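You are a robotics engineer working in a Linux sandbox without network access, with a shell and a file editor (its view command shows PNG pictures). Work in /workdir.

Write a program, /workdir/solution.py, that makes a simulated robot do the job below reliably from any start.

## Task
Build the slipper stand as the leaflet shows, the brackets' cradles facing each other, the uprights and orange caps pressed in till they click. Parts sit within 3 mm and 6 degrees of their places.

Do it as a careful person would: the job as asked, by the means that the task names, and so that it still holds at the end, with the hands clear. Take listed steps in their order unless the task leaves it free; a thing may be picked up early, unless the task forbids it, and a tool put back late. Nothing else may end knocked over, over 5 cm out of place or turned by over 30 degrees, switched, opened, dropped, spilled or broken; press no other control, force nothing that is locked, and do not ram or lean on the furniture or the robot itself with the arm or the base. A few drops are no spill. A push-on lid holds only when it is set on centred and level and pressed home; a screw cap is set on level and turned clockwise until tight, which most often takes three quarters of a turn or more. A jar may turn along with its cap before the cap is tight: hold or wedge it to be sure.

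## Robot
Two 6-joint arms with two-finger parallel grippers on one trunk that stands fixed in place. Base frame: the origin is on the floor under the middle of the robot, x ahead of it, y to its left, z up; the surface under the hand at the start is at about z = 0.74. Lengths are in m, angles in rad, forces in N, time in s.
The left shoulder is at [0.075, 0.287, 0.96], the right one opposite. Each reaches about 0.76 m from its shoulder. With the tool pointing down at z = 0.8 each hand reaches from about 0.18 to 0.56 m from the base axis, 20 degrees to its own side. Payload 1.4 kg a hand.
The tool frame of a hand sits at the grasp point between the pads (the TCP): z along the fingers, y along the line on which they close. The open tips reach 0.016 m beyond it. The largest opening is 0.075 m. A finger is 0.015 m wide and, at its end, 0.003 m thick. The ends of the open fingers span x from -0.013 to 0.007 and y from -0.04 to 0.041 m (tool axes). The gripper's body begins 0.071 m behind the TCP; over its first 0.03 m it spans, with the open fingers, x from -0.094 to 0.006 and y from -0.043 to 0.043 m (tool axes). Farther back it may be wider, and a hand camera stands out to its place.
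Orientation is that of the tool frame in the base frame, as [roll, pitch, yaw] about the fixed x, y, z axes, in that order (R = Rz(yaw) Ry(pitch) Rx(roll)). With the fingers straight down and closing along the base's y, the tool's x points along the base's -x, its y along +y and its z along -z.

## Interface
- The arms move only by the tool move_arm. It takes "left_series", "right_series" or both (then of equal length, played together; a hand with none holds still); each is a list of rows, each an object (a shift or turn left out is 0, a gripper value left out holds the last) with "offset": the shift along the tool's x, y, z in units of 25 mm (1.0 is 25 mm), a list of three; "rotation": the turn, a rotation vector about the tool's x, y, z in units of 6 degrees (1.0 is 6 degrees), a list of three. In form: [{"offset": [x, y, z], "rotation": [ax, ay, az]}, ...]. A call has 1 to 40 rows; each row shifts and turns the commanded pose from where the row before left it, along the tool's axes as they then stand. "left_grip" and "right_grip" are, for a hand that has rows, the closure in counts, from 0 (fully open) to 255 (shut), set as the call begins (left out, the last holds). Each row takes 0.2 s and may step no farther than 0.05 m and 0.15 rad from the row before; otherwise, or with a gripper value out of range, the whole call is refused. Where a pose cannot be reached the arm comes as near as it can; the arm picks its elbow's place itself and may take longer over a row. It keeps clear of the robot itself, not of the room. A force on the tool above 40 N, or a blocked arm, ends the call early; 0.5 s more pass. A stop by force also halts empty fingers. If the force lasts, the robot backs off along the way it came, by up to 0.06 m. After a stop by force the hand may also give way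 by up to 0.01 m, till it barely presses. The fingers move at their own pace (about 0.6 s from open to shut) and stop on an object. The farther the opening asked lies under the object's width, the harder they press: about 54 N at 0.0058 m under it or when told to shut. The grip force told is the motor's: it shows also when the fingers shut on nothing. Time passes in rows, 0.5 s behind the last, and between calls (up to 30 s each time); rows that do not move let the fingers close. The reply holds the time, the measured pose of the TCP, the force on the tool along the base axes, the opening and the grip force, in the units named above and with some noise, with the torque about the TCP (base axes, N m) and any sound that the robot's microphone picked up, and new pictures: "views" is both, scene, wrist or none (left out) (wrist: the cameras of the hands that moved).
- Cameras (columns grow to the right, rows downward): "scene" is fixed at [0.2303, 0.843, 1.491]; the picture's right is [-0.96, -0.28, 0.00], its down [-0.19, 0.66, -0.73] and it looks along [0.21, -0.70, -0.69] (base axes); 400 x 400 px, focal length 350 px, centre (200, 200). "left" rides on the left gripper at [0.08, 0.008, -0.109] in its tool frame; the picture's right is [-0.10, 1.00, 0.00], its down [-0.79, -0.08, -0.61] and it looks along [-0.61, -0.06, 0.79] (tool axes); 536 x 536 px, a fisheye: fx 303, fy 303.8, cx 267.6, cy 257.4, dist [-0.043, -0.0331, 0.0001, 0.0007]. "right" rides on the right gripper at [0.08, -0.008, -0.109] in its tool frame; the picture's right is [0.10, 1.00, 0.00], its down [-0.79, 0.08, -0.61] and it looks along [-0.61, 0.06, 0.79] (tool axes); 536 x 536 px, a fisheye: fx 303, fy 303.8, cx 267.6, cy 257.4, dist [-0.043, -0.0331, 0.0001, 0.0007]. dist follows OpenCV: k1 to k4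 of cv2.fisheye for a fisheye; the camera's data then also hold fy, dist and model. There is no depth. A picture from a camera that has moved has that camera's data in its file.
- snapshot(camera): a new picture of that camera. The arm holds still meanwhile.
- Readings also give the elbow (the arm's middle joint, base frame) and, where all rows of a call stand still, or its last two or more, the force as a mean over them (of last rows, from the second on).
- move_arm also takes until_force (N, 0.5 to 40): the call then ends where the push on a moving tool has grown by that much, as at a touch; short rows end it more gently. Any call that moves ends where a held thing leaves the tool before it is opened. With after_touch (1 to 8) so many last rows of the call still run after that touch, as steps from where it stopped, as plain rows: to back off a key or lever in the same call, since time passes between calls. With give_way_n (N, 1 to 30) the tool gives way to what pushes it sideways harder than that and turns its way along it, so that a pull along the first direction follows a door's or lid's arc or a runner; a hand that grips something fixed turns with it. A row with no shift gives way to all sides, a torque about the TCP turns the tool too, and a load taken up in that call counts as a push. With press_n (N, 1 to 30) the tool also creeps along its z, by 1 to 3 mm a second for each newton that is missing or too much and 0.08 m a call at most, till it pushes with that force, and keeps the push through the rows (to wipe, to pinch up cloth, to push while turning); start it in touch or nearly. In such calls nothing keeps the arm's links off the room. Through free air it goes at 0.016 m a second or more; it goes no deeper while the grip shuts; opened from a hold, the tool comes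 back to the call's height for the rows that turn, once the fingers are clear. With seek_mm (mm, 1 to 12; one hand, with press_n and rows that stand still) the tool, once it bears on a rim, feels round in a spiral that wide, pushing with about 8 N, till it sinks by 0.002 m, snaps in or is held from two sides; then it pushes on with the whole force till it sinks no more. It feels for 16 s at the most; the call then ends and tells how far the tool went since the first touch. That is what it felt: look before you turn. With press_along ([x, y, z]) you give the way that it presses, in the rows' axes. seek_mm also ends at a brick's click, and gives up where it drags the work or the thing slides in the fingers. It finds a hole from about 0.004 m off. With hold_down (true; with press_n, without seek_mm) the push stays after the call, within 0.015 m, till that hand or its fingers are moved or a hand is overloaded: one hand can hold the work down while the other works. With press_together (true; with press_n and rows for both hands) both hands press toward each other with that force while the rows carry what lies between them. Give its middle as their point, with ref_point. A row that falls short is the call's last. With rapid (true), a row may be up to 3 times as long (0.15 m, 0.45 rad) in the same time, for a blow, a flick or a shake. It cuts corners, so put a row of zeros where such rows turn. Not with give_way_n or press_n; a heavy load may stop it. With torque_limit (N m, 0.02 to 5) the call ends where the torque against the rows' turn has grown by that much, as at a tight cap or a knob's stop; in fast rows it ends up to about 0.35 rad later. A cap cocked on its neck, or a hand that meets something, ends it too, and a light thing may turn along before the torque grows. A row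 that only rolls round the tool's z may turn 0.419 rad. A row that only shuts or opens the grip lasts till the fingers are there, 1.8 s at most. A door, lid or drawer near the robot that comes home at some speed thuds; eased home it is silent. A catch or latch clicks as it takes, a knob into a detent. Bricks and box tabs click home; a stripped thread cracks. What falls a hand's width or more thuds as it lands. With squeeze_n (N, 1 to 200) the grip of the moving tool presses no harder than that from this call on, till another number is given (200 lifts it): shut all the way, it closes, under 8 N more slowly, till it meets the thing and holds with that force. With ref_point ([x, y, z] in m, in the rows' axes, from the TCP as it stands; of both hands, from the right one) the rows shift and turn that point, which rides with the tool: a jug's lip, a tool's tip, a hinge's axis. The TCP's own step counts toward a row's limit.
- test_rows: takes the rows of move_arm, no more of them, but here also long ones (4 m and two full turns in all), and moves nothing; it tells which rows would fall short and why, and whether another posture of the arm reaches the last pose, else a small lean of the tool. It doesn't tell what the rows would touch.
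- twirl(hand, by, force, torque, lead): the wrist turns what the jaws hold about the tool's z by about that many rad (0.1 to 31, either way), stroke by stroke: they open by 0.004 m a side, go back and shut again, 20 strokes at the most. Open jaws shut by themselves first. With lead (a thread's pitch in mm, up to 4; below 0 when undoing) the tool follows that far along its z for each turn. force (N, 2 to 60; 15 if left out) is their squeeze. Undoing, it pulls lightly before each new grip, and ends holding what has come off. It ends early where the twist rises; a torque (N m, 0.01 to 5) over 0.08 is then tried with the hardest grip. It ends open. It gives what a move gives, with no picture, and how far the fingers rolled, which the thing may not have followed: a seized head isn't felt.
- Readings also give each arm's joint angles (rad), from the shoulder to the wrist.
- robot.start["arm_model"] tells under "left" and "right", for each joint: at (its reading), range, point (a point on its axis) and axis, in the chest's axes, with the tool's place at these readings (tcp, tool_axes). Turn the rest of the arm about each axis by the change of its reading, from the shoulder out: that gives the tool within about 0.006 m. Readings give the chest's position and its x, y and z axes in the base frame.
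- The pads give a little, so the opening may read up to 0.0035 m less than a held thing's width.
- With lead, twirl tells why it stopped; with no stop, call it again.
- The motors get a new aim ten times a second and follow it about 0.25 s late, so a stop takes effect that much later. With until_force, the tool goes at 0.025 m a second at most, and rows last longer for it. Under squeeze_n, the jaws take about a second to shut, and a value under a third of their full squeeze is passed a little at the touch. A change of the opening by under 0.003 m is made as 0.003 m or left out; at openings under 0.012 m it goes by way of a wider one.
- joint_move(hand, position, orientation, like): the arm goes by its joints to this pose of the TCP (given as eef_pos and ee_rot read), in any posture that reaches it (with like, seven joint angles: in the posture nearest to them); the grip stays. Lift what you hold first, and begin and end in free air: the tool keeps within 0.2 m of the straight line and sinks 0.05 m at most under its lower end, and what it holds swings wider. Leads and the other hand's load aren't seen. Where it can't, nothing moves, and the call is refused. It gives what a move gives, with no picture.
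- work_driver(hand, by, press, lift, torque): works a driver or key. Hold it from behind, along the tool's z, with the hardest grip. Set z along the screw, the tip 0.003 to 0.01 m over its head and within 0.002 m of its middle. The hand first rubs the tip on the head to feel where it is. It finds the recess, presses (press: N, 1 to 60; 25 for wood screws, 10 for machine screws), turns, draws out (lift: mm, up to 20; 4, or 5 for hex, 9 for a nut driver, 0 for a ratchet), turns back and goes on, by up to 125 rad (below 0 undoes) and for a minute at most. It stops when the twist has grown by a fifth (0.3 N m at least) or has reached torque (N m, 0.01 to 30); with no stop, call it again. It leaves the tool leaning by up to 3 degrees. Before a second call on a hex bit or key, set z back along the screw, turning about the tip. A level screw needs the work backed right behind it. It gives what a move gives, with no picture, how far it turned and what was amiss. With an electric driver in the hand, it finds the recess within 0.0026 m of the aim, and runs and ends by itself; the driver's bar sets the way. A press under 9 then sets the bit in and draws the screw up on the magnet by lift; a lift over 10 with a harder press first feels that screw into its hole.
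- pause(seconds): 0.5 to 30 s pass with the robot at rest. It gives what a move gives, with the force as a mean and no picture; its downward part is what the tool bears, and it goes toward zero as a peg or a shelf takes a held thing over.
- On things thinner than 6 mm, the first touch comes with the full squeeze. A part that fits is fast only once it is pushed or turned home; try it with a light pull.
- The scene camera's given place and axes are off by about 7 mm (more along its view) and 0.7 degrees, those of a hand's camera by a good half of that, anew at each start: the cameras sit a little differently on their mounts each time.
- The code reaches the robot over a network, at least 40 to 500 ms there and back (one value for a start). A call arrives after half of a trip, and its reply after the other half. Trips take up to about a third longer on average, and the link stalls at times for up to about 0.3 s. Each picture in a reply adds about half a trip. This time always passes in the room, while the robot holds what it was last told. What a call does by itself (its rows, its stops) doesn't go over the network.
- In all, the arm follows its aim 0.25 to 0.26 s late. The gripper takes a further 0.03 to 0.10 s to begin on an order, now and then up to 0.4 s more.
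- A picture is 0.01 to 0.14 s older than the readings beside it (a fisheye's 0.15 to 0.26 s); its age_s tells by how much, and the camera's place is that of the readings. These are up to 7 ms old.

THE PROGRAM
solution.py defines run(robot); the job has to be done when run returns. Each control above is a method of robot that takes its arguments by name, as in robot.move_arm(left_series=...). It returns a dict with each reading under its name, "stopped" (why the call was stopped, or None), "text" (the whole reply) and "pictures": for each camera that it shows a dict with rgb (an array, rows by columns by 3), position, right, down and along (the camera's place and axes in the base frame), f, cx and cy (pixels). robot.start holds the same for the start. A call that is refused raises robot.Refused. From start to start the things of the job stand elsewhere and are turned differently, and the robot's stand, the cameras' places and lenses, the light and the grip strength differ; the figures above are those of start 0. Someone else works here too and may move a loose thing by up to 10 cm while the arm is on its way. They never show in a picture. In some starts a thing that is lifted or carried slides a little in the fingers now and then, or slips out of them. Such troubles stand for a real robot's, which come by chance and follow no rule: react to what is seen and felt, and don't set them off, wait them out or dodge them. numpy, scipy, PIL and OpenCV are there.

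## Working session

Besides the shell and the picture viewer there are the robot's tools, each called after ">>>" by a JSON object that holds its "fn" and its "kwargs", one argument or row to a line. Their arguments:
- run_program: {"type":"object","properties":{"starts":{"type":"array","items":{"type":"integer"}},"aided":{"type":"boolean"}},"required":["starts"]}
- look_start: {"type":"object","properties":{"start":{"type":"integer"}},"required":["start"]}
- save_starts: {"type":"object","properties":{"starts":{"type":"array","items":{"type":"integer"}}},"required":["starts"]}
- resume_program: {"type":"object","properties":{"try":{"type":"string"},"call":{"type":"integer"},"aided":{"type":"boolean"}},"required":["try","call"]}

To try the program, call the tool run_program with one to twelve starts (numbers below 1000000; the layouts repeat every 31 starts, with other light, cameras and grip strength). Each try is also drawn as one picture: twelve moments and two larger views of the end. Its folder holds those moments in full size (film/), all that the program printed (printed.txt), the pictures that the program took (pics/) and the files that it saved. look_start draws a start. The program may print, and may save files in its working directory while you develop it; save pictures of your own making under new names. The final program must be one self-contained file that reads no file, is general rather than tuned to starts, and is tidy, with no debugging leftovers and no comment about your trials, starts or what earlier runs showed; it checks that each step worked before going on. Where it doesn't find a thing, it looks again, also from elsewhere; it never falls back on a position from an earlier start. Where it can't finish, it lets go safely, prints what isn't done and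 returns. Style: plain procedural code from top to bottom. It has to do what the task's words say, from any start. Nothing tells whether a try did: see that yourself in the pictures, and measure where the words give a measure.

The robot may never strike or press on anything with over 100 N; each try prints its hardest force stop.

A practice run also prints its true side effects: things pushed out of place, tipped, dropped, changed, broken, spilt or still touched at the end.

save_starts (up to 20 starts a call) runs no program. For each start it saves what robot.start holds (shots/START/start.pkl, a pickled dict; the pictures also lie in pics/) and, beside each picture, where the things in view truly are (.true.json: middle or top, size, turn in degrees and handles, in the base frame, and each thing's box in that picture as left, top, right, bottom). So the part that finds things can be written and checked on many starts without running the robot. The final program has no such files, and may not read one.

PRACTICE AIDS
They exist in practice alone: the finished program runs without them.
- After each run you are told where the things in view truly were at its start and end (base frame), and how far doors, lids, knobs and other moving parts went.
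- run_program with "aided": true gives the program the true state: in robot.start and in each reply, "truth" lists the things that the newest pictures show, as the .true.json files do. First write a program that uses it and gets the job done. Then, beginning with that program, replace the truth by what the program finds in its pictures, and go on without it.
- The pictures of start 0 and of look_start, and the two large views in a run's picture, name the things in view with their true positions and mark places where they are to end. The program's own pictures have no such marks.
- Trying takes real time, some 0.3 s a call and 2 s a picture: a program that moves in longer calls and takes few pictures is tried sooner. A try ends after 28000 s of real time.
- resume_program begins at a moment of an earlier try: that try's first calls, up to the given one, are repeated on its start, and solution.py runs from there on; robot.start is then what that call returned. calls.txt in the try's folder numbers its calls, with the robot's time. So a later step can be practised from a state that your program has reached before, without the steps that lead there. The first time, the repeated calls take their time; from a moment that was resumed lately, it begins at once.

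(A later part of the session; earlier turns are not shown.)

```bash
cd /workdir && ls && (test -d src_v10 || cp -r src src_v10) && wc -l src/*.py && cat src/1_base.py src/2_shapes.py
```

```text
__pycache__
build
dev
layouts.txt
pics
runs
shots
solution.py
src
src_v1
src_v2
src_v3
src_v4
src_v5
src_v6
src_v7
src_v8
src_v9
start0
v
   61 src/1_base.py
  122 src/2_shapes.py
  223 src/3_sight.py
  260 src/4_arm.py
  222 src/5_look.py
  373 src/6_plan.py
  232 src/7_search.py
  369 src/8_handle.py
 1862 total
"""Builds the slipper stand in the leaflet's order: uprights, brackets, rods, caps.

Places are given in the frame of the work board: the origin is the middle of its top, x points away
from the robot and z up. Poses are 4 x 4 matrices. Each hand fits the outlines of the known shapes to
its pictures, which tells it where it truly is and where the parts are.
"""
import cv2
import numpy as np
from numpy.linalg import inv, norm
from scipy.linalg import block_diag
from scipy.spatial import ConvexHull, KDTree
from scipy.spatial.transform import Rotation

DEG = np.pi / 180
X, Y, Z = np.eye(3)
ARMS = {}
PARTS = []
RANDOM = np.random.default_rng(0)


# ---------------------------------------------------------------- poses

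def pose(place=(0, 0, 0), turn=(0, 0, 0)):
    """Poses from places and rotation vectors."""
    place, turn = np.broadcast_arrays(np.asarray(place, float), np.asarray(turn, float))
    T = np.zeros(place.shape[:-1] + (4, 4))
    T[..., :3, :3] = Rotation.from_rotvec(turn.reshape(-1, 3).copy()).as_matrix().reshape(place.shape + (3,))
    T[..., :3, 3] = place
    T[..., 3, 3] = 1
    return T


def spin(axis, angle):
    return pose(turn=np.multiply.outer(angle, axis))


def twist(six):
    return pose(six[..., :3], six[..., 3:])


def untwist(T):
    turn = Rotation.from_matrix(T[..., :3, :3].reshape(-1, 3, 3)).as_rotvec()
    return np.concatenate([T[..., :3, 3], turn.reshape(T.shape[:-2] + (3,))], -1)


def carry(T, points):
    return np.asarray(points) @ np.swapaxes(T[..., :3, :3], -1, -2) + T[..., None, :3, 3]


def unit(v):
    return v / (norm(v, axis=-1, keepdims=True) + 1e-12)


def first(row):
    return row[0]


def grid(*ranges):
    return np.stack(np.meshgrid(*ranges, indexing='ij'), -1).reshape(-1, len(ranges))


# ---------------------------------------------------------------- shapes

# What things are made of. The brackets' plastic is LIT where it faces up.
UNKNOWN, DARK, WOOD, TABLE, METAL, ORANGE, PEG, HAND, CLOTH, HOLE, PLASTIC, LIT = range(12)
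BLACK = (DARK, HAND, CLOTH, PLASTIC, LIT)
STAND_X, HALF_DEPTH, HALF_WIDTH = 0.03, 0.095, 0.15
SOCKET_TOP, CLOTH_TOP, TABLE_TOP = 0.0465, 0.0363, -0.012
CRADLES = np.array([0.063, 0.021, -0.021, -0.063])
HOLDERS = grid([0.035, 0.115], [-0.345, -0.405])
CUPS = grid([-0.125], [-0.225, -0.285, -0.345, -0.405])
FORKS = 0.221 + 0.055 * np.arange(4)


def solid(corners, stuff, outlined=True):
    """A convex body: its corners, its face planes and its edges with the two faces that meet there."""
    corners = np.asarray(corners, float)
    hull = ConvexHull(corners)
    planes, face = np.unique(np.round(hull.equations, 6) + 0.0, axis=0, return_inverse=True)
    face = face.ravel()
    edges = [(tri[k - 1], tri[k - 2], face[i], face[beside[k]])
             for i, (tri, beside) in enumerate(zip(hull.simplices, hull.neighbors))
             for k in range(3) if face[i] < face[beside[k]]]
    middle = (corners.min(0) + corners.max(0)) / 2
    return dict(corners=corners, planes=planes, edges=np.array(edges), middle=middle,
                radius=norm(corners - middle, axis=1).max(), stuff=stuff, outlined=outlined)


def box(xs, ys, zs, stuff, outlined=True):
    return solid(grid(xs, ys, zs), stuff, outlined)


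def lathe(profile, stuff, at=np.eye(4), sides=16):
    """A body of revolution about z, from (radius, z) pairs."""
    angle = np.arange(sides) * 2 * np.pi / sides
    ring = np.c_[np.cos(angle), np.sin(angle), 0 * angle] * (1 + (np.pi / sides) ** 2 / 6)
    return solid(carry(at, np.vstack([r * ring + z * Z for r, z in profile])), stuff)


def cylinder(radius, z0, z1, stuff, at=np.eye(4)):
    return lathe([(radius, z0), (radius, z1)], stuff, at)


def hollow(radius, bore, z0, z1, stuff, x, y):
    """An upright sleeve with the mouth of its bore on top."""
    at = pose((x, y, 0))
    return [cylinder(radius, z0, z1, stuff, at), cylinder(bore, z1 - 0.002, z1 + 0.00002, HOLE, at)]


def board_shape():
    """The board, the table, the parts' holders and the leaflet."""
    shape = [box((-0.1695, 0.1695), (-0.44, 0.44), (TABLE_TOP, 0), WOOD),
             box((-0.21, 0.25), (-0.58, 0.54), (-0.04, TABLE_TOP), TABLE, False)]
    for x, y in HOLDERS:
        shape += hollow(0.0116, 0.0062, 0, 0.0195, PEG, x, y)
    for x, y in CUPS:
        shape += hollow(0.0086, 0.0057, 0, 0.011, PEG, x, y)
    shape += [box((x - 0.004, x + 0.004), (y + d - 0.002, y + d + 0.002), (0, 0.018), PEG, False)
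              for x, y, d in grid((-0.1, 0.1), FORKS, (-0.0085, 0.0085))]
    shape += [box((x - 0.004, x + 0.004), (y - 0.007, y + 0.007), (0, 0.01), PEG, False)
              for x, y in grid((-0.1, 0.1), FORKS)]
    leaflet = [(x, y, z) for x, z in ((0.21, TABLE_TOP), (0.34, 0.26), (0.45, TABLE_TOP)) for y in (-0.2, 0.3)]
    return shape + [solid(leaflet, UNKNOWN, False)]


def bottom_shape():
    """The origin lies in the middle, on the board."""
    shape = [box((-HALF_DEPTH, HALF_DEPTH), (-0.12, 0.12), (0.034, CLOTH_TOP), CLOTH, False)]
    for side in (-1, 1):
        along, y = pose((side * HALF_DEPTH, 0, 0.0325), X * np.pi / 2), side * HALF_WIDTH
        shape += [cylinder(0.0059, -0.139, 0.139, METAL, along), cylinder(0.007, -0.12, 0.12, CLOTH, along),
                  box((-0.085, 0.085), (y - 0.0076, y + 0.0076), (0.022, 0.039), DARK)]
        for end in (-1, 1):
            shape += hollow(0.0117, 0.0071, 0, SOCKET_TOP, DARK, end * HALF_DEPTH, y)
    return shape


def bracket_shape():
    """Long along x, the cradles open toward -y, the origin in the middle of the underside."""
    shape = [box((-0.085, 0.085), (0.0039, 0.0088), (0.004, 0.0308), PLASTIC),
             box((-0.084, 0.084), (-0.0124, 0.0088), (0.004, 0.0148), PLASTIC)]
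    wall = (0.0065, 0.0148), (0.0065, 0.0289), (0.0079, 0.031), (0.0104, 0.031), (0.0104, 0.0148)
    shape += [solid([(x + side * d, y, z) for d, z in wall for y in (-0.0128, 0.0039)], PLASTIC)
              for x, side in grid(CRADLES, (-1, 1))]
    for end in (-1, 1):
        shape += hollow(0.0117, 0.0072, 0, 0.0403, PLASTIC, end * HALF_DEPTH, 0)
    return shape


# A finger's cross-sections: z, x from and to, inner and outer face.
FINGER = np.array([(0.0143, -0.0057, 0.0065, 0, 0.0027), (-0.012, -0.0285, 0.0064, 0.0007, 0.0075),
                   (-0.0507, -0.059, 0.0072, 0.0029, 0.0227), (-0.064, -0.067, 0.0072, 0.0029, 0.0229)])
TOE = np.array([0.0055, 0, 0.0143])


def finger_shape(side):
    rings = [[(x1, side * inner, z), (x1, side * outer, z), (x0, side * inner, z), (x0, side * min(outer, 0.006), z)]
             for z, x0, x1, inner, outer in FINGER]
    return [solid(rings[0] + rings[1], HAND), solid(rings[1] + rings[2] + rings[3], HAND)]


BOARD = board_shape()
FINGERS = {side: finger_shape(side) for side in (-1, 1)}
PALM = [box((-0.094, 0.012), (-0.062, 0.062), (-0.3, -0.06), HAND, False)]
SHAPES = {'bottom': bottom_shape(),
          'tube': [cylinder(0.0065, -0.052, 0.075, METAL), cylinder(0.0056, -0.075, -0.051, METAL)],
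          'rod': [cylinder(0.0059, -0.153, 0.153, METAL)],
          'bracket': bracket_shape(),
          'cap': [lathe([(0.0117, -0.0047), (0.0117, 0.0057), (0.008, 0.008)], ORANGE, sides=20),
                  cylinder(0.005, -0.0155, -0.004, ORANGE)]}
# The point of a part that goes into its seat first, how deep it goes, and the ways in which the part can rest.
TIPS = {'tube': -0.075 * Z, 'bracket': 0 * Z, 'rod': -0.153 * Z, 'cap': -0.0155 * Z}
ENDS = {'tube': np.outer((-0.075, 0.02), Z), 'bracket': np.outer((-HALF_DEPTH, HALF_DEPTH), X),
        'rod': np.outer((-0.153, 0.153), Z), 'cap': np.outer((-0.0155, 0.008), Z)}
HALF_LENGTHS = {'tube': 0.075, 'bracket': 0.107, 'rod': 0.153, 'cap': 0.008}
DEPTHS = {'tube': 0.0205, 'bracket': 0.0202, 'rod': 0.0153, 'cap': 0.0108}
BRACKET_Z = SOCKET_TOP - DEPTHS['tube'] + 0.15 - DEPTHS['bracket']
RESTS = {kind: [pose(height * Z, axis * angle * DEG) for height, angle in rests] for kind, axis, rests in (
    ('tube', Y, [(0.0065, 90), (0.075, 0)]), ('rod', Y, [(0.006, 90)]),
    ('bracket', X, [(0, 0), (0.0117, -90), (0.0126, 90), (0.0405, 180)]),
    ('cap', Y, [(0.0155, 0), (0.0117, 90), (0.008, 180), (0.0126, 55)]))}
```

```bash
cd /workdir && cat src/7_search.py
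```

```text
# ---------------------------------------------------------------- searching

LEAST_SCORE = {'cap': 6, 'bracket': 25, 'rod': 20, 'tube': 12}


def stuff_in(view, kind):
    """A picture of the stuff that a view should show. Bare metal is too like the table's edges and shadows, so for
    that the table is left unknown but for its open right end."""
    camera, pixels = view['camera'], grid(np.arange(1.5, 536, 4), np.arange(1.5, 536, 4))[:, ::-1]
    ways = rays(view, pixels) @ camera[:3, :3].T
    depth, stuff, _ = cast(known_bodies() + view['hand'], camera[:3, 3], ways)
    x, y, z = (camera[:3, 3] + depth[:, None] * ways).T
    unclear = (kind in ('tube', 'rod')) & (z < -0.001) & ((y > -0.448) | (x < -0.19))
    stuff = stuff * in_picture(view, pixels) * ~unclear
    return stuff.reshape(134, 134).astype(np.uint8).repeat(4, 0).repeat(4, 1)


def evidence(view, kind):
    """A picture of how much each pixel looks like a part of this kind that is not accounted for, weighted by,
    and with, a second that is 0 where the view can't tell."""
    stuff = stuff_in(view, kind)
    light, warm, red = tones(view['rgb'])
    around, smooth = tones(cv2.medianBlur(view['rgb'].astype(np.uint8), 51) * 1.0), cv2.blur(light, (3, 3))
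    if kind == 'cap':
        alike, value = (ORANGE,), (red - around[2]) / 0.1 - 0.3
    elif kind == 'bracket':
        closed = cv2.morphologyEx(smooth, cv2.MORPH_CLOSE, np.ones((101, 101)))
        alike, value = BLACK + (HOLE, METAL), (closed - light - 0.3) / 0.3
    else:
        pale = np.median(np.r_[warm[stuff == WOOD], 0.1]) - warm
        streaks = cv2.morphologyEx(smooth, cv2.MORPH_GRADIENT, np.ones((7, 7)))
        alike = METAL, DARK, HOLE, PLASTIC, LIT, ORANGE
        value = np.select([np.isin(stuff, (WOOD, PEG)), stuff == CLOTH], [pale / 0.05 - 0.6, (light - around[0]) / 0.6],
                          streaks / 0.15 - 0.3)
    hidden = cv2.dilate(np.isin(stuff, alike + (UNKNOWN, HAND)).astype(np.uint8), np.ones((9, 9), np.uint8)) > 0
    return (np.dstack([np.clip(value, 0, 1), np.ones_like(value)]) * ~hidden[..., None]).astype(np.float32)


def lines(tries):
    """Poses whose x axes are lines, from rows of place, heading and slope."""
    return pose(tries[..., :3], tries[..., 3:4] * Z) @ spin(Y, tries[..., 4])


def support(kind, views, images, tries):
    """How well the views bear out a part along each of the lines: it is seen all along, and not past its ends.
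    It should lie low and level, but not in the ground."""
    half, total = HALF_LENGTHS[kind], 0
    points = carry(lines(tries), np.outer(np.r_[np.linspace(-half, half, 13) * 0.85, -half - 0.012, half + 0.012], X))
    for view, image in zip(views, images):
        total = total + sample(image, project(view, carry(inv(view['camera']), points)))
    seen = (total[..., 0] + 0.05) / (total[..., 1] + 0.3)
    ground = TABLE_TOP * (np.abs(points[:, :-2, :2]) > (0.17, 0.44)).any(-1)
    sunk = np.maximum(ground + 0.005 - points[:, :-2, 2], 0).max(1)
    return (seen[:, :-2].mean(1) - 0.12 * seen[:, -2:].sum(1) - 0.5 * tries[:, 4] ** 2 - 10 * (tries[:, 2] - 0.015) ** 2
            - 20 * sunk)


def candidates(kind, views):
    """The lines along which a part of this kind most likely lies."""
    images, seeds = [evidence(view, kind) for view in views], []
    for view, image in zip(views, images):
        likely = np.argwhere(cv2.blur(image[..., 0], (5, 5)) > 0.5)[:, ::-1]
        if len(likely):
            eye, ways = view['camera'][:3, 3], rays(view, RANDOM.choice(likely, 2000)) @ view['camera'][:3, :3].T
            seeds += [eye + ways * (RANDOM.uniform(-0.005, 0.045, (2000, 1)) - eye[2]) / np.minimum(ways[:, 2:], -0.1)]
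    if not seeds:
        return []
    tries = np.vstack(seeds)
    tries = np.c_[tries, RANDOM.uniform(0, np.pi, len(tries)), np.zeros(len(tries))]
    tries[:, :3] += lines(tries)[:, :3, 0] * RANDOM.uniform(-0.7, 0.7, (len(tries), 1)) * HALF_LENGTHS[kind]
    images = [cv2.GaussianBlur(image, (0, 0), 5) for image in images]
    scores, found = support(kind, views, images, tries), []
    while len(found) < 4 and scores.max() > 0.25:
        best = tries[scores.argmax()]
        scatter = np.diag([0.008, 0.008, 0.008, 0.06, 0.08 * (kind != 'cap')]) ** 2
        for _ in range(10):
            near = RANDOM.multivariate_normal(best, scatter, 150)
            elite = near[np.argsort(support(kind, views, images, near))[-25:]]
            best, scatter = elite.mean(0), 0.4 * scatter + np.cov(elite.T)
        found.append(lines(best))
        for T in (found[-1], lines(tries[scores.argmax()])):
            scores[(np.abs(carry(inv(T), tries[:, :3])) < (HALF_LENGTHS[kind] + 0.01, 0.02, 1)).all(1)] = 0
    return found


def ways_to_lie(kind, line):
    """The poses that a part may have along a line, each with the covariance of its error."""
    if kind != 'cap':
        middle = pose((0, 0, -0.019 * (kind == 'bracket')))
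        rests = RESTS[kind][:1 if kind == 'tube' else 4]
        return [(line @ spin(Z, yaw) @ pose(turn=untwist(rest)[3:]) @ middle, spread((8, 5, 4), (5, 2, 2)))
                for rest in rests for yaw in (0, np.pi)[:1 if kind == 'rod' or line[2, 0] > 0.7 else 2]]
    depth, stuff, _ = cast(known_bodies(), line[:3, 3] + 0.01 * Z, -Z[None])
    ground = pose(line[:3, 3] + (0.01 - depth[0]) * Z)
    if stuff[0] == HOLE:
        return [(ground @ pose(0.0085 * Z), spread((3, 3, 2), 0.5))]
    return [(ground @ spin(Z, yaw) @ rest, spread((3, 3, 0.5), (0.5, 0.5, 15 * rest[0, 2] + 0.01)))
            for rest in RESTS[kind] for yaw in np.arange(8 if rest[0, 2] > 0.1 else 1) * np.pi / 4]


def let_down(kind, T):
    """The pose of a tube or a rod that is moved down or up till it rests on what is below it."""
    line, along, slopes = line_of(kind, T), np.linspace(-1, 1, 61) * HALF_LENGTHS[kind], np.linspace(-0.5, 0.5, 501)
    eye = line[:3, 3] + 5 * Z
    ways = unit(carry(line, np.outer(along, X)) - eye)
    bodies = [body for body in known_bodies() if body[0] is not SHAPES['cap']]
    floor = np.maximum(eye[2] + cast(bodies, eye, ways)[0] * ways[:, 2], TABLE_TOP)
    heights = (floor + np.outer(slopes, along)).max(1) + 0.0062
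    rest = lines(np.r_[line[:2, 3], heights.min(), np.arctan2(line[1, 0], line[0, 0]), slopes[heights.argmin()]])
    return rest @ inv(line) @ T


def resting_fit(part, T, views):
    """The score and the pose of a tube or a rod that rests near this pose and fits the views best."""
    kind, best, doubt = part['kind'], (-np.inf, T), spread((6, 4, 0.5), (5, 0.3, 2))
    jolts = RANDOM.multivariate_normal(np.zeros(6), doubt, 16)
    slides = np.outer(grid(0.5 ** np.arange(1, 5), (-1, 1)).prod(1), np.eye(6)[0]) * HALF_LENGTHS[kind]
    for six in [np.zeros(6), *jolts[:5], *slides, *jolts[5:], *slides, np.zeros(6)]:
        T = let_down(kind, shifted(line_of(kind, best[1]), six) @ best[1])
        best = max(best, tried(part, T, line_of(kind, T), doubt, views, (7, 5, 3))[:2], key=first)
    return best


def identify(part, line, views):
    """The score and the pose of a part near a line that fits the views best. It is less likely that a bracket
    is upside down, or that a tube or a rod lies on something unknown."""
    def scored(T, doubt, reaches):
        score, T, _ = tried(part, T, pivot, doubt, views, reaches)
        return score * (0.6 if lying or kind == 'bracket' and T[2, 2] < -0.7 else 1), T

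    views = [v for v in views if in_picture(v, project(v, carry(inv(v['camera']), line[None, :3, 3]))[0], -40)]
    kind = part['kind']
    lying = kind in ('tube', 'rod') and abs(line[2, 0]) < 0.5
    pivot, results, resting = pose(line[:3, 3]) if kind == 'cap' else line, [(0, line, spread(1, 1))], []
    for T, doubt in ways_to_lie(kind, line) if views else ():
        best = scored(T, doubt, (8, 4, 3) if kind == 'cap' else (16, 11, 7, 4))
        for six in RANDOM.multivariate_normal(np.zeros(6), 0.5 * doubt, 0 if kind == 'cap' else 5):
            best = max(best, scored(shifted(pivot, six) @ best[1], doubt, (5, 3)), key=first)
        results.append((*best, doubt))
        resting += [resting_fit(part, T, views)] if lying else []
    if resting and kind == 'tube':
        resting.append(resting_fit(part, max(resting, key=first)[1] @ spin(X, np.pi), views))
    results = [scored(T, doubt, (4, 3, 2.5)) if score > 0 else (0, T)
               for score, T, doubt in sorted(results, key=first)[-4:]]
    return max(results + resting, key=first)


def line_of(kind, T):
    """The line along which a part in this pose lies."""
    middle, long = carry(T, [0.019 * Z * (kind == 'bracket')])[0], unit((T @ inv(RESTS[kind][0]))[:3, 0])
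    return lines(np.r_[middle, np.arctan2(long[1], long[0]), -np.arcsin(long[2])])


def view_of(point, distance, variety=0, side=0 * X):
    """A picture of a point, as a list of one or none, by the hand that is better placed for it."""
    for farther, more in ((0, 0), (0, 2), (0.09, 2)):
        ways = [(*viewpoint(arm, point, distance + farther, variety + more, side), arm)
                for arm in ARMS.values() if arm['held'] is None]
        cost, T, arm = min(ways, key=lambda way: way[0] + 0.5 * way[2]['parked'])
        if np.isfinite(cost) and travel(arm, T, 0.03):
            view = look(arm)
            if view['sure']:
                return [view]
    return []


def lose(part):
    part.update(last=place_of(part)[:3, 3] * (1, 1, 0), ghost=part['pose'] if part['arm'] is None else None, pose=None,
                arm=None, done=False, rides=False, firm=False, searches=0, losses=part['losses'] + 1)


def empty_places(kind):
    """The places in the stand, and the tubes' holders, in which no known part is."""
    places = [seat_pose(seat) for seat in final_seats(kind)]
    places += [pose((x, y, 0.075)) for x, y in HOLDERS if kind == 'tube']
    taken = np.array([p['pose'][:3, 3] for p in PARTS if p['pose'] is not None])
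    return [T for T in places if norm(taken - T[:3, 3], axis=1).min() > 0.02]


def pick_out(views):
    """Finds what it can of the lost parts in the views."""
    for kind in LEAST_SCORE:
        lost = [p for p in PARTS if p['kind'] == kind and p['pose'] is None]
        for part in lost:
            results = []
            for line in candidates(kind, views) + [line_of(kind, T) for T in empty_places(kind)]:
                results.append(identify(part, line, views))
                if results[-1][0] > 3 * LEAST_SCORE[kind]:
                    break
            score, T = max(results, key=first, default=(0, None))
            if score < LEAST_SCORE[kind] * (np.clip(part['losses'] / 2, 1, 2) if part['searches'] < 2 else 1):
                break
            part.update(pose=T, ghost=None, fresh=False)


def search(part):
    """Looks for a lost part: round where it last was, then all over the board and the table."""
    last, views = np.clip(part['last'], (-0.1, -0.4, 0), (0.1, 0.38, 0)), []
    part['searches'] += 1
    points = grid((-0.08, 0.09), np.linspace(-0.42, 0.38, 6), [0])
    for point in [last + 0.05 * Y, last - 0.05 * Y, *points[np.argsort(norm(points - last, axis=1))]]:
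        views += view_of(point, 0.28, 1)
        if len(views) > 1:
            pick_out(sorted(views, key=lambda view: norm(view['camera'][:2, 3] - point[:2]))[:3])
        if part['pose'] is not None:
            return True
    part['ghost'] = None
    return False


def inspect(part):
    """Makes sure how a part lies, from near by and from two sides."""
    kind = part['kind']
    line = line_of(kind, part['pose'])
    middle, across = line[:3, 3], line[:3, 1] * RANDOM.choice((-1, 1))
    reach = 0.5 * HALF_LENGTHS[kind] * line[:3, 0] + 0.02 * RANDOM.normal(size=3) * (1, 1, 0)
    if abs(line[2, 0]) > 0.7:
        middle, reach, across = middle - 0.07 * X, 0.06 * Y, 0 * X
    views = [view for side in (-1, 1)
             for view in view_of(middle + side * reach, 0.17 if kind == 'cap' else 0.22, 1.5, side * across)]
    if not views:
        return
    last, doubt, part['pose'] = part['pose'], leeway(part), None
    guesses = [last] + [T for T in empty_places(kind) if kind == 'tube' and norm((T - last)[:3, 3]) < 0.04]
    score, T = max((tried(part, guess, *doubt, views, (7, 5, 3, 2.5))[:2] for guess in guesses), key=first)
    score, found = max((score * (1.5 if part['rides'] else 1), T), identify(part, line, views), key=first)
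    part.update(pose=found if score > LEAST_SCORE[kind] else T, fresh=True, firm=False)
    if score <= LEAST_SCORE[kind]:
        lose(part)
        pick_out(views)
```

```bash
cd /workdir && cat src/8_handle.py
```

```text
# ---------------------------------------------------------------- handling

SLACKS = {kind: np.r_[np.array(place) / 1000, np.array(turn) * DEG] for kind, place, turn in (
    ('tube', (0.5, 0.5, 1.5), (0.8, 0.8, 4)), ('bracket', (0.5, 0.5, 1.5), (1, 0.5, 0.25)),
    ('rod', (1, 0.6, 1.5), (0.4, 4, 0.4)), ('cap', (0.5, 0.5, 1.5), (2, 2, 5)), ('hand', (1, 1, 1), (1.5, 1.5, 2)))}
# How far above its place a part may be and yet be guided by its seat.
ENGAGED = {'tube': 0.012, 'bracket': 0.007, 'rod': 0.007, 'cap': 0.006}
TOPS = {'tube': 0.075 * Z, 'cap': 0.008 * Z}
# A picture tells little of how far away a tip is, so the later tries at a seat aim farther off and nearer.
TRIES = np.array([0, 0, -2, 2, -4, 4, 0, -6, 6, 0]) / 1000
ROD_SLOPE = 5 * DEG
MOST_LEAD = 0.215
MOST_PRESSES = 4


def is_held(arm):
    """Whether the part is still between the fingers; if not, it is lost."""
    part = arm['held']
    if part is not None and arm['width'] < 0.004:
        lose(part)
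        arm['held'] = None
    return arm['held'] is not None


def withdraw(arm, opening):
    send(arm, [arm['aim']] * 3, opening)
    return glide(arm, backed(tool_of(arm), 0.05))


def pick(arm, part, grasp):
    """Takes a part and lifts it; says whether the hand has it."""
    width, origin = float(thickness(part['kind'], inv(grasp))), np.zeros(3)
    part.update(fresh=False, firm=False)
    if not travel(arm, backed(part['pose'] @ grasp, 0.05), width + 0.016):
        return False
    for distance in (0.022, 0.008):
        if not look(arm, part)['sure'] or is_missing(part):
            return False
        glide(arm, backed(part['pose'] @ grasp, distance))
    settle(arm, backed(part['pose'] @ grasp, 0.006), origin, 2 * SLACKS['hand'])
    settle(arm, part['pose'] @ grasp, origin, SLACKS['hand'], 4)
    if not is_pressing(arm):
        send(arm, [arm['aim']] * 4, 0)
    if abs(arm['width'] + 0.001 - width) > 0.004:
        withdraw(arm, width + 0.016)
        return False
    look(arm, part)
    offset = untwist(inv(tool_of(arm)) @ part['pose'] @ grasp) * (1, 0, 1, 0, 1, 0)
    part.update(arm=arm, hold=twist(offset) @ inv(grasp), taken=twist(offset) @ inv(grasp), rides=False)
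    arm['held'] = part
    glide(arm, raised(tool_of(arm), 0.04), 0.008)
    return is_held(arm)


def lower(arm, goal, tip, slack, depth):
    """Goes down to just past the goal in small steps, till the part is held up. Close over the rim it waits till it
    is centred; in the hole it lets that guide it."""
    stalls = waits = 0
    for _ in range(24):
        miss = miss_of(arm, goal, tip)
        gap = -miss[2] - depth
        if miss[2] > 0.001 or stalls >= (4 if abs(gap) > 0.002 and -miss[2] > 0.006 else 2):
            break
        wait = depth and 0.0005 < gap < 0.005 and waits < 4 and norm(miss[:2] / slack[:2]) > 1.8
        step = miss * np.r_[[gap > -0.002] * 2, 1, 1, 1, 1]
        step[2] = 0 if wait else -0.003 if gap > -0.003 else -0.005
        if not nudge(arm, step, tip, slack if wait else np.r_[slack[:2], 0.0008, slack[3:]]):
            break
        waits += wait
        stalls = stalls + 1 if not wait and miss_of(arm, goal, tip)[2] < miss[2] + 0.001 else 0


def push(arm, force, point):
    """Bears down at a point on the tool, by commanding each joint as far on as it will give under that force.
    Says whether the arm could: too long a lead counts as a blocked arm."""
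    give = jacobian(arm, arm['q'], carry(tool_of(arm), [point])[0])[2] * -force / STIFFNESS
    arm['sense'] = np.clip(give / 0.01, -1, 1)
    aim = arm['q'] + give + lag_of(arm, arm['sense'])
    lead = norm((tool_of(arm, aim) - tool_of(arm))[:3, 3])
    return lead < MOST_LEAD and aim[2] > 0.4 and send(arm, np.linspace(arm['aim'], aim, 3)[1:])


def press(arm, point, forces, stray):
    """Presses harder and harder till there is a click or the point strays; says whether it clicked."""
    start = tool_of(arm)
    for force in forces:
        miss = miss_of(arm, start, point)
        if 'snap' in arm['heard'] or norm(miss[:2]) > stray or miss[2] > 0.03 or norm(miss[3:]) > 5 * DEG:
            break
        if not push(arm, force, point):
            break
    return 'snap' in arm['heard']


def tipped(T, short, angle):
    """A rod's pose, drawn back from the wall at its tip, with the other end raised."""
    tip, axis = carry(T, [TIPS['rod']])[0], T[:3, 2]
    return pose(tip + short * axis, angle * np.cross(axis, Z)) @ pose(-tip) @ T


def feel(part, view, rise):
    """A part that stands on a rim is higher by rise than was thought; the picture then tells how far out it is."""
    tool = tool_of(part['arm'])
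    T = tried(part, raised(place_of(part), rise), pose(tool[:3, 3]), spread((2, 2, 0.2), 0.5), [view], (8, 5, 3))[1]
    part['hold'] = part['taken'] = inv(tool) @ T


def put(arm, part, seat):
    """Takes the held part to a seat and lowers it in, a rod with its tip first; says whether it went in.
    What has to click there is pressed."""
    kind, depth = part['kind'], seat['depth']
    slack = SLACKS[kind] if depth else 2 * SLACKS['hand']

    def goal(height):
        T = tipped(seat_pose(seat), 0.005, ROD_SLOPE) if kind == 'rod' and seat['final'] else seat_pose(seat)
        return pose(aside + height * Z) @ T @ inv(part['hold'])

    def tip():
        return carry(part['hold'], [TIPS[kind]])[0]

    def height():
        return -miss_of(arm, goal(0), tip())[2]

    arm['heard'] = ''
    for attempt, farther in enumerate(TRIES):
        sight = unit((carry(tool_of(arm), [tip()])[0] - camera_of(arm, arm['q'])[:3, 3]) * (1, 1, 0))
        aside = farther * sight + RANDOM.normal(0, 0.001 * (attempt > 5), 3) * (1, 1, 0)
        if attempt == 0 or norm(miss_of(arm, goal(depth + 0.012), tip())[:3]) > 0.02:
            look(arm)
            seat.update(suited(arm, seat)[1])
            if not travel(arm, goal(depth + 0.02)) and is_held(arm):
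                continue
            if is_held(arm) and look(arm)['sure']:
                glide(arm, goal(depth + 0.009), 0.006)
        if not is_held(arm):
            return False
        if not look(arm)['stand' if seat['rides'] else 'sure']:
            glide(arm, raised(tool_of(arm), 0.04))
            continue
        settle(arm, goal(depth + 0.007), tip(), slack * (3, 3, 3, 1.5, 1.5, 1.5), 4)
        lower(arm, goal(0.002 if kind == 'rod' else 0 if seat['final'] or not depth else 0.005), tip(), slack, depth)
        if not depth or not is_held(arm):
            return is_held(arm)
        if kind != 'rod' and (seat['final'] or height() > ENGAGED[kind]):
            press(arm, tip(), (5, 9), 0.012)
            if seat['final'] and kind in TOPS and height() < ENGAGED[kind]:
                press(arm, tip(), range(13, 26, 3), 0.008)
            push(arm, 0, tip())
        if 'snap' in arm['heard'] or not is_held(arm):
            return is_held(arm)
        view = look(arm)
        astray = norm(miss_of(arm, goal(0), tip())[:2] - aside[:2])
        if -0.008 < height() < ENGAGED[kind] and astray < (0.006 if kind == 'rod' else 0.011):
            return True
        if kind in TOPS and view['sure'] and -0.004 < height() - depth < 0.015:
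            feel(part, view, depth - 0.0003 - height())
        glide(arm, raised(tool_of(arm), depth + 0.008 - height()), 0.006)
    return False


def lay_down(arm, seat):
    """Slides a rod's tip up to the wall of its cradle, and lowers the other end into the cradle opposite."""
    for angle in (ROD_SLOPE, 0):
        glide(arm, raised(tipped(seat_pose(seat), -0.004, angle), 0.001) @ inv(arm['held']['hold']), 0.004)


def let_go(arm, seat):
    """Opens the fingers, draws back and looks. The part rests as its seat makes it, about where it was held."""
    part, T = arm['held'], seat_pose(seat)
    off = untwist(inv(pose(T[:3, 3])) @ place_of(part) @ inv(T) @ pose(T[:3, 3]))
    if part['kind'] == 'rod' or not seat['final']:
        push(arm, 0, np.zeros(3))
    if norm(off[:3]) < 0.015:
        off *= (0, 0, part['kind'] != 'rod' and off[2] > 0.002, 0, 0, 0) if seat['depth'] else (1, 1, 0, 0, 0, 1)
    part.update(pose=shifted(pose(T[:3, 3]), off) @ T, arm=None, rides=seat['rides'], clicked='snap' in arm['heard'],
                doubted=False)
    part['stops'].append(T[:3, 3])
    arm['held'] = None
    withdraw(arm, arm['width'] + 0.016)
    part['fresh'] = look(arm, part)['sure'] and not is_missing(part)


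def set_aside(arm, seats):
    """Leaves the held part in one of these seats or in some other free one."""
    part = arm['held']
    for _, seat in sorted((suited(arm, s) for s in seats + half_way_seats(part)), key=first)[:3]:
        if put(arm, part, seat) or not is_held(arm):
            break
    if is_held(arm):
        let_go(arm, seat)


def make_move(move):
    """Takes a part to a seat, or, where it won't go in, sets it down elsewhere."""
    arm, part, seat = move['arm'], move['part'], move['seat']
    home = new_seat(part['pose'], DEPTHS[part['kind']] * part['firm'])
    if not pick(arm, part, move['grasp']):
        arm['failures'].append(home['pose'][:3, 3])
    elif put(arm, part, seat):
        if seat['final'] and part['kind'] == 'rod':
            lay_down(arm, seat)
        if is_held(arm):
            let_go(arm, seat)
    elif is_held(arm):
        arm['failures'].append(seat_pose(seat)[:3, 3])
        set_aside(arm, [home])


def press_home(part):
    """Presses a part that stands in its seat down with the tips of the shut fingers, till it clicks.
    After several tries without a click the work goes on as if there had been one."""
    def top():
        return pose(carry(part['pose'], [TOPS[part['kind']]])[0])

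    turns, ways = aimed(*(grid(np.arange(-120, 121, 10), np.arange(10, 61, 5)) * DEG).T) @ pose(-TOE), []
    for arm in ARMS.values():
        tools = top() @ turns
        q = joints_for(arm, np.array([tools, raised(tools, 0.03)]))
        cost = strain(arm, q).sum(0) + 30 * (1 + tools[:, 2, 2]) + 20 * q[0, :, 4] ** 2 + 0.5 * arm['parked']
        cost[clearance(arm_balls(arm, q[0], 0), obstacles(arm, part))[0] < 0.003] = np.inf
        ways.append((cost.min(), arm, turns[cost.argmin()]))
    cost, arm, turn = min(ways, key=first)
    part.update(fresh=False, presses=part['presses'] + 1, clicked=part['presses'] >= MOST_PRESSES)
    if np.isinf(cost) or not travel(arm, raised(top() @ turn, 0.03)):
        return
    send(arm, [arm['aim']] * 2, 0)
    for height in (0.014, 0.007):
        if not look(arm, part)['sure'] or is_missing(part):
            return
        glide(arm, raised(top() @ turn, height), 0.006)
    settle(arm, raised(top() @ turn, 0.006), TOE, SLACKS['hand'] * (1, 1, 2, 2, 2, 2))
    arm['heard'] = ''
    lower(arm, raised(top() @ turn, -0.004), TOE, SLACKS['hand'], 0.006)
    part['clicked'] |= press(arm, TOE, (8, 12, 16, 19, 21, 23, 26, 30), 0.0045)
    push(arm, 0, TOE)
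    glide(arm, raised(tool_of(arm), 0.03))


def shove(part):
    """Pushes a part that can't be taken where it lies a little way into the open, with the shut fingers."""
    cost, arm, start, way = best_shove(part)
    part['fresh'] = False
    if np.isinf(cost) or not travel(arm, raised(start, 0.04)):
        return
    send(arm, [arm['aim']] * 2, 0)
    for height in (0.018, 0.004):
        if not look(arm, part)['sure'] or is_missing(part):
            return
        glide(arm, raised(start, height), 0.006)
    for share in np.linspace(0, 1, 6):
        settle(arm, pose(share * way) @ start, TOE, 3 * SLACKS['hand'], 2)
    part['pose'] = pose(0.5 * way) @ part['pose']
    glide(arm, raised(pose(-0.1 * way) @ tool_of(arm), 0.04))


# ---------------------------------------------------------------- the job

def take_stock(kind):
    """Marks as done the parts of a kind that are home; returns the seats that are still to be filled."""
    seats = []
    for seat in final_seats(kind):
        for part in (p for p in PARTS if p['kind'] == kind and not p['done']):
            if part['clicked'] if kind in TOPS else part['fresh']:
                if sits_in(part, seat, 0.02 if part['clicked'] else 0.004):
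                    part.update(done=True, rides=True, firm=kind != 'rod')
                    part['pose'] = seat_pose(seat) if part['firm'] else part['pose']
        if not any(p['kind'] == kind and p['done'] and sits_in(p, seat, 0.02) for p in PARTS):
            seats.append(seat)
    return seats


def survey(kind):
    """Looks at both ends of the stand and takes back what isn't seen in its place; says whether all parts of the
    kind are. The rods only lie in their cradles, so they are checked again with the caps."""
    parts = [p for p in PARTS if p['kind'] == kind]
    for y in (-0.1, 0.1) if ARMS['left']['parked'] else (0.1, -0.1):
        point = carry(PARTS[0]['pose'], [(0, y, parts[0]['pose'][2, 3])])[0]
        for view in view_of(point, 0.25, 0, np.sign(y) * X * (kind == 'rod')):
            for part in parts + [p for p in PARTS if (kind, p['kind']) == ('cap', 'rod') and p['done']]:
                count, found = tried(part, part['pose'], *leeway(part), [view], (3, 2.5))[2]
                if count > 20 and found < (0.25 if part['clicked'] or part['doubted'] else 0.55) * count:
                    part.update(done=False, fresh=False, firm=False, clicked=False, doubted=True)
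    return all(part['done'] for part in parts)


def fit_all(kind):
    """Brings all parts of a kind home; says whether that worked."""
    for _ in range(36):
        if not take_stock(kind) and survey(kind):
            return True
        seats = take_stock(kind)
        if not seats:
            continue
        parts = [p for p in PARTS if p['kind'] == kind and not p['done']]
        known = [p for p in parts if p['pose'] is not None]
        lost = [p for p in parts if p['pose'] is None and p['searches'] < (1 if known else 2)]
        standing = [p for p in known if kind in TOPS and sits_in(p, seats[0], ENGAGED[kind])]
        if lost:
            search(lost[0])
        elif standing:
            press_home(standing[0]) if standing[0]['fresh'] else inspect(standing[0])
        elif known:
            known = [p for p in known if is_in_the_way(p, seats[0])] or known
            move = best_move(known, seats[0])
            if not move['part']['fresh']:
                inspect(move['part'])
            elif np.isfinite(move['cost']):
                make_move(move)
            else:
                RANDOM.shuffle(SPOTS, axis=1)
                shove(known[RANDOM.integers(len(known))])
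        else:
            break
    return not take_stock(kind)


def get_bearings(robot):
    """Finds the board and the parts, and lets each hand learn where it truly is."""
    for hand in ('left', 'right'):
        ARMS[hand] = new_arm(robot, hand)
    PARTS.clear()
    new_part('bottom', pose(STAND_X * X))
    for x, y in HOLDERS:
        new_part('tube', pose((x, y, 0.075)))
    for y in FORKS:
        new_part('rod', pose((0, y, 0.016), Y * np.pi / 2))
    for kind in ['bracket'] * 2 + ['cap'] * 4:
        new_part(kind)
    board, score = find_board(*scene_picture(robot.start))
    for arm in ARMS.values():
        arm['board'] = board
    for arm in ARMS.values():
        park(arm)
    board, score = max((board, score), find_board(*scene_picture(robot.snapshot(camera='scene'))), key=lambda b: b[1])
    for arm in ARMS.values():
        arm['board'] = board
    for point, distance in (((0, 0.22, 0), 0.33), ((0, 0.33, 0), 0.26), ((-0.08, 0.2, 0), 0.22)):
        view_of(np.array(point), distance)
    pick_out([view for point, distance in (((0, -0.2, 0), 0.33), ((-0.08, -0.36, 0), 0.3), ((0.1, -0.33, 0), 0.3))
              for view in view_of(np.array(point), distance)])


def clear_hands():
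    """Sets down what a hand still holds, and takes both arms out of the way."""
    for arm in ARMS.values():
        if is_held(arm):
            set_aside(arm, [])
        park(arm)


def unfinished():
    return [kind for kind in ('tube', 'bracket', 'rod', 'cap') if take_stock(kind)]


def run(robot):
    get_bearings(robot)
    for _ in range(7):
        if not unfinished() or not fit_all(unfinished()[0]):
            break
    clear_hands()
    for kind in unfinished():
        print(f'Not done: {len(take_stock(kind))} of the {kind}s are not in their places.')
    unheard = [part['kind'] for part in PARTS if part['done'] and part['presses'] > MOST_PRESSES]
    for kind in unheard:
        print(f'Not sure: one {kind} is in its place, but may not have clicked.')
    if not unfinished() and not unheard:
        print('The stand is built.')
```

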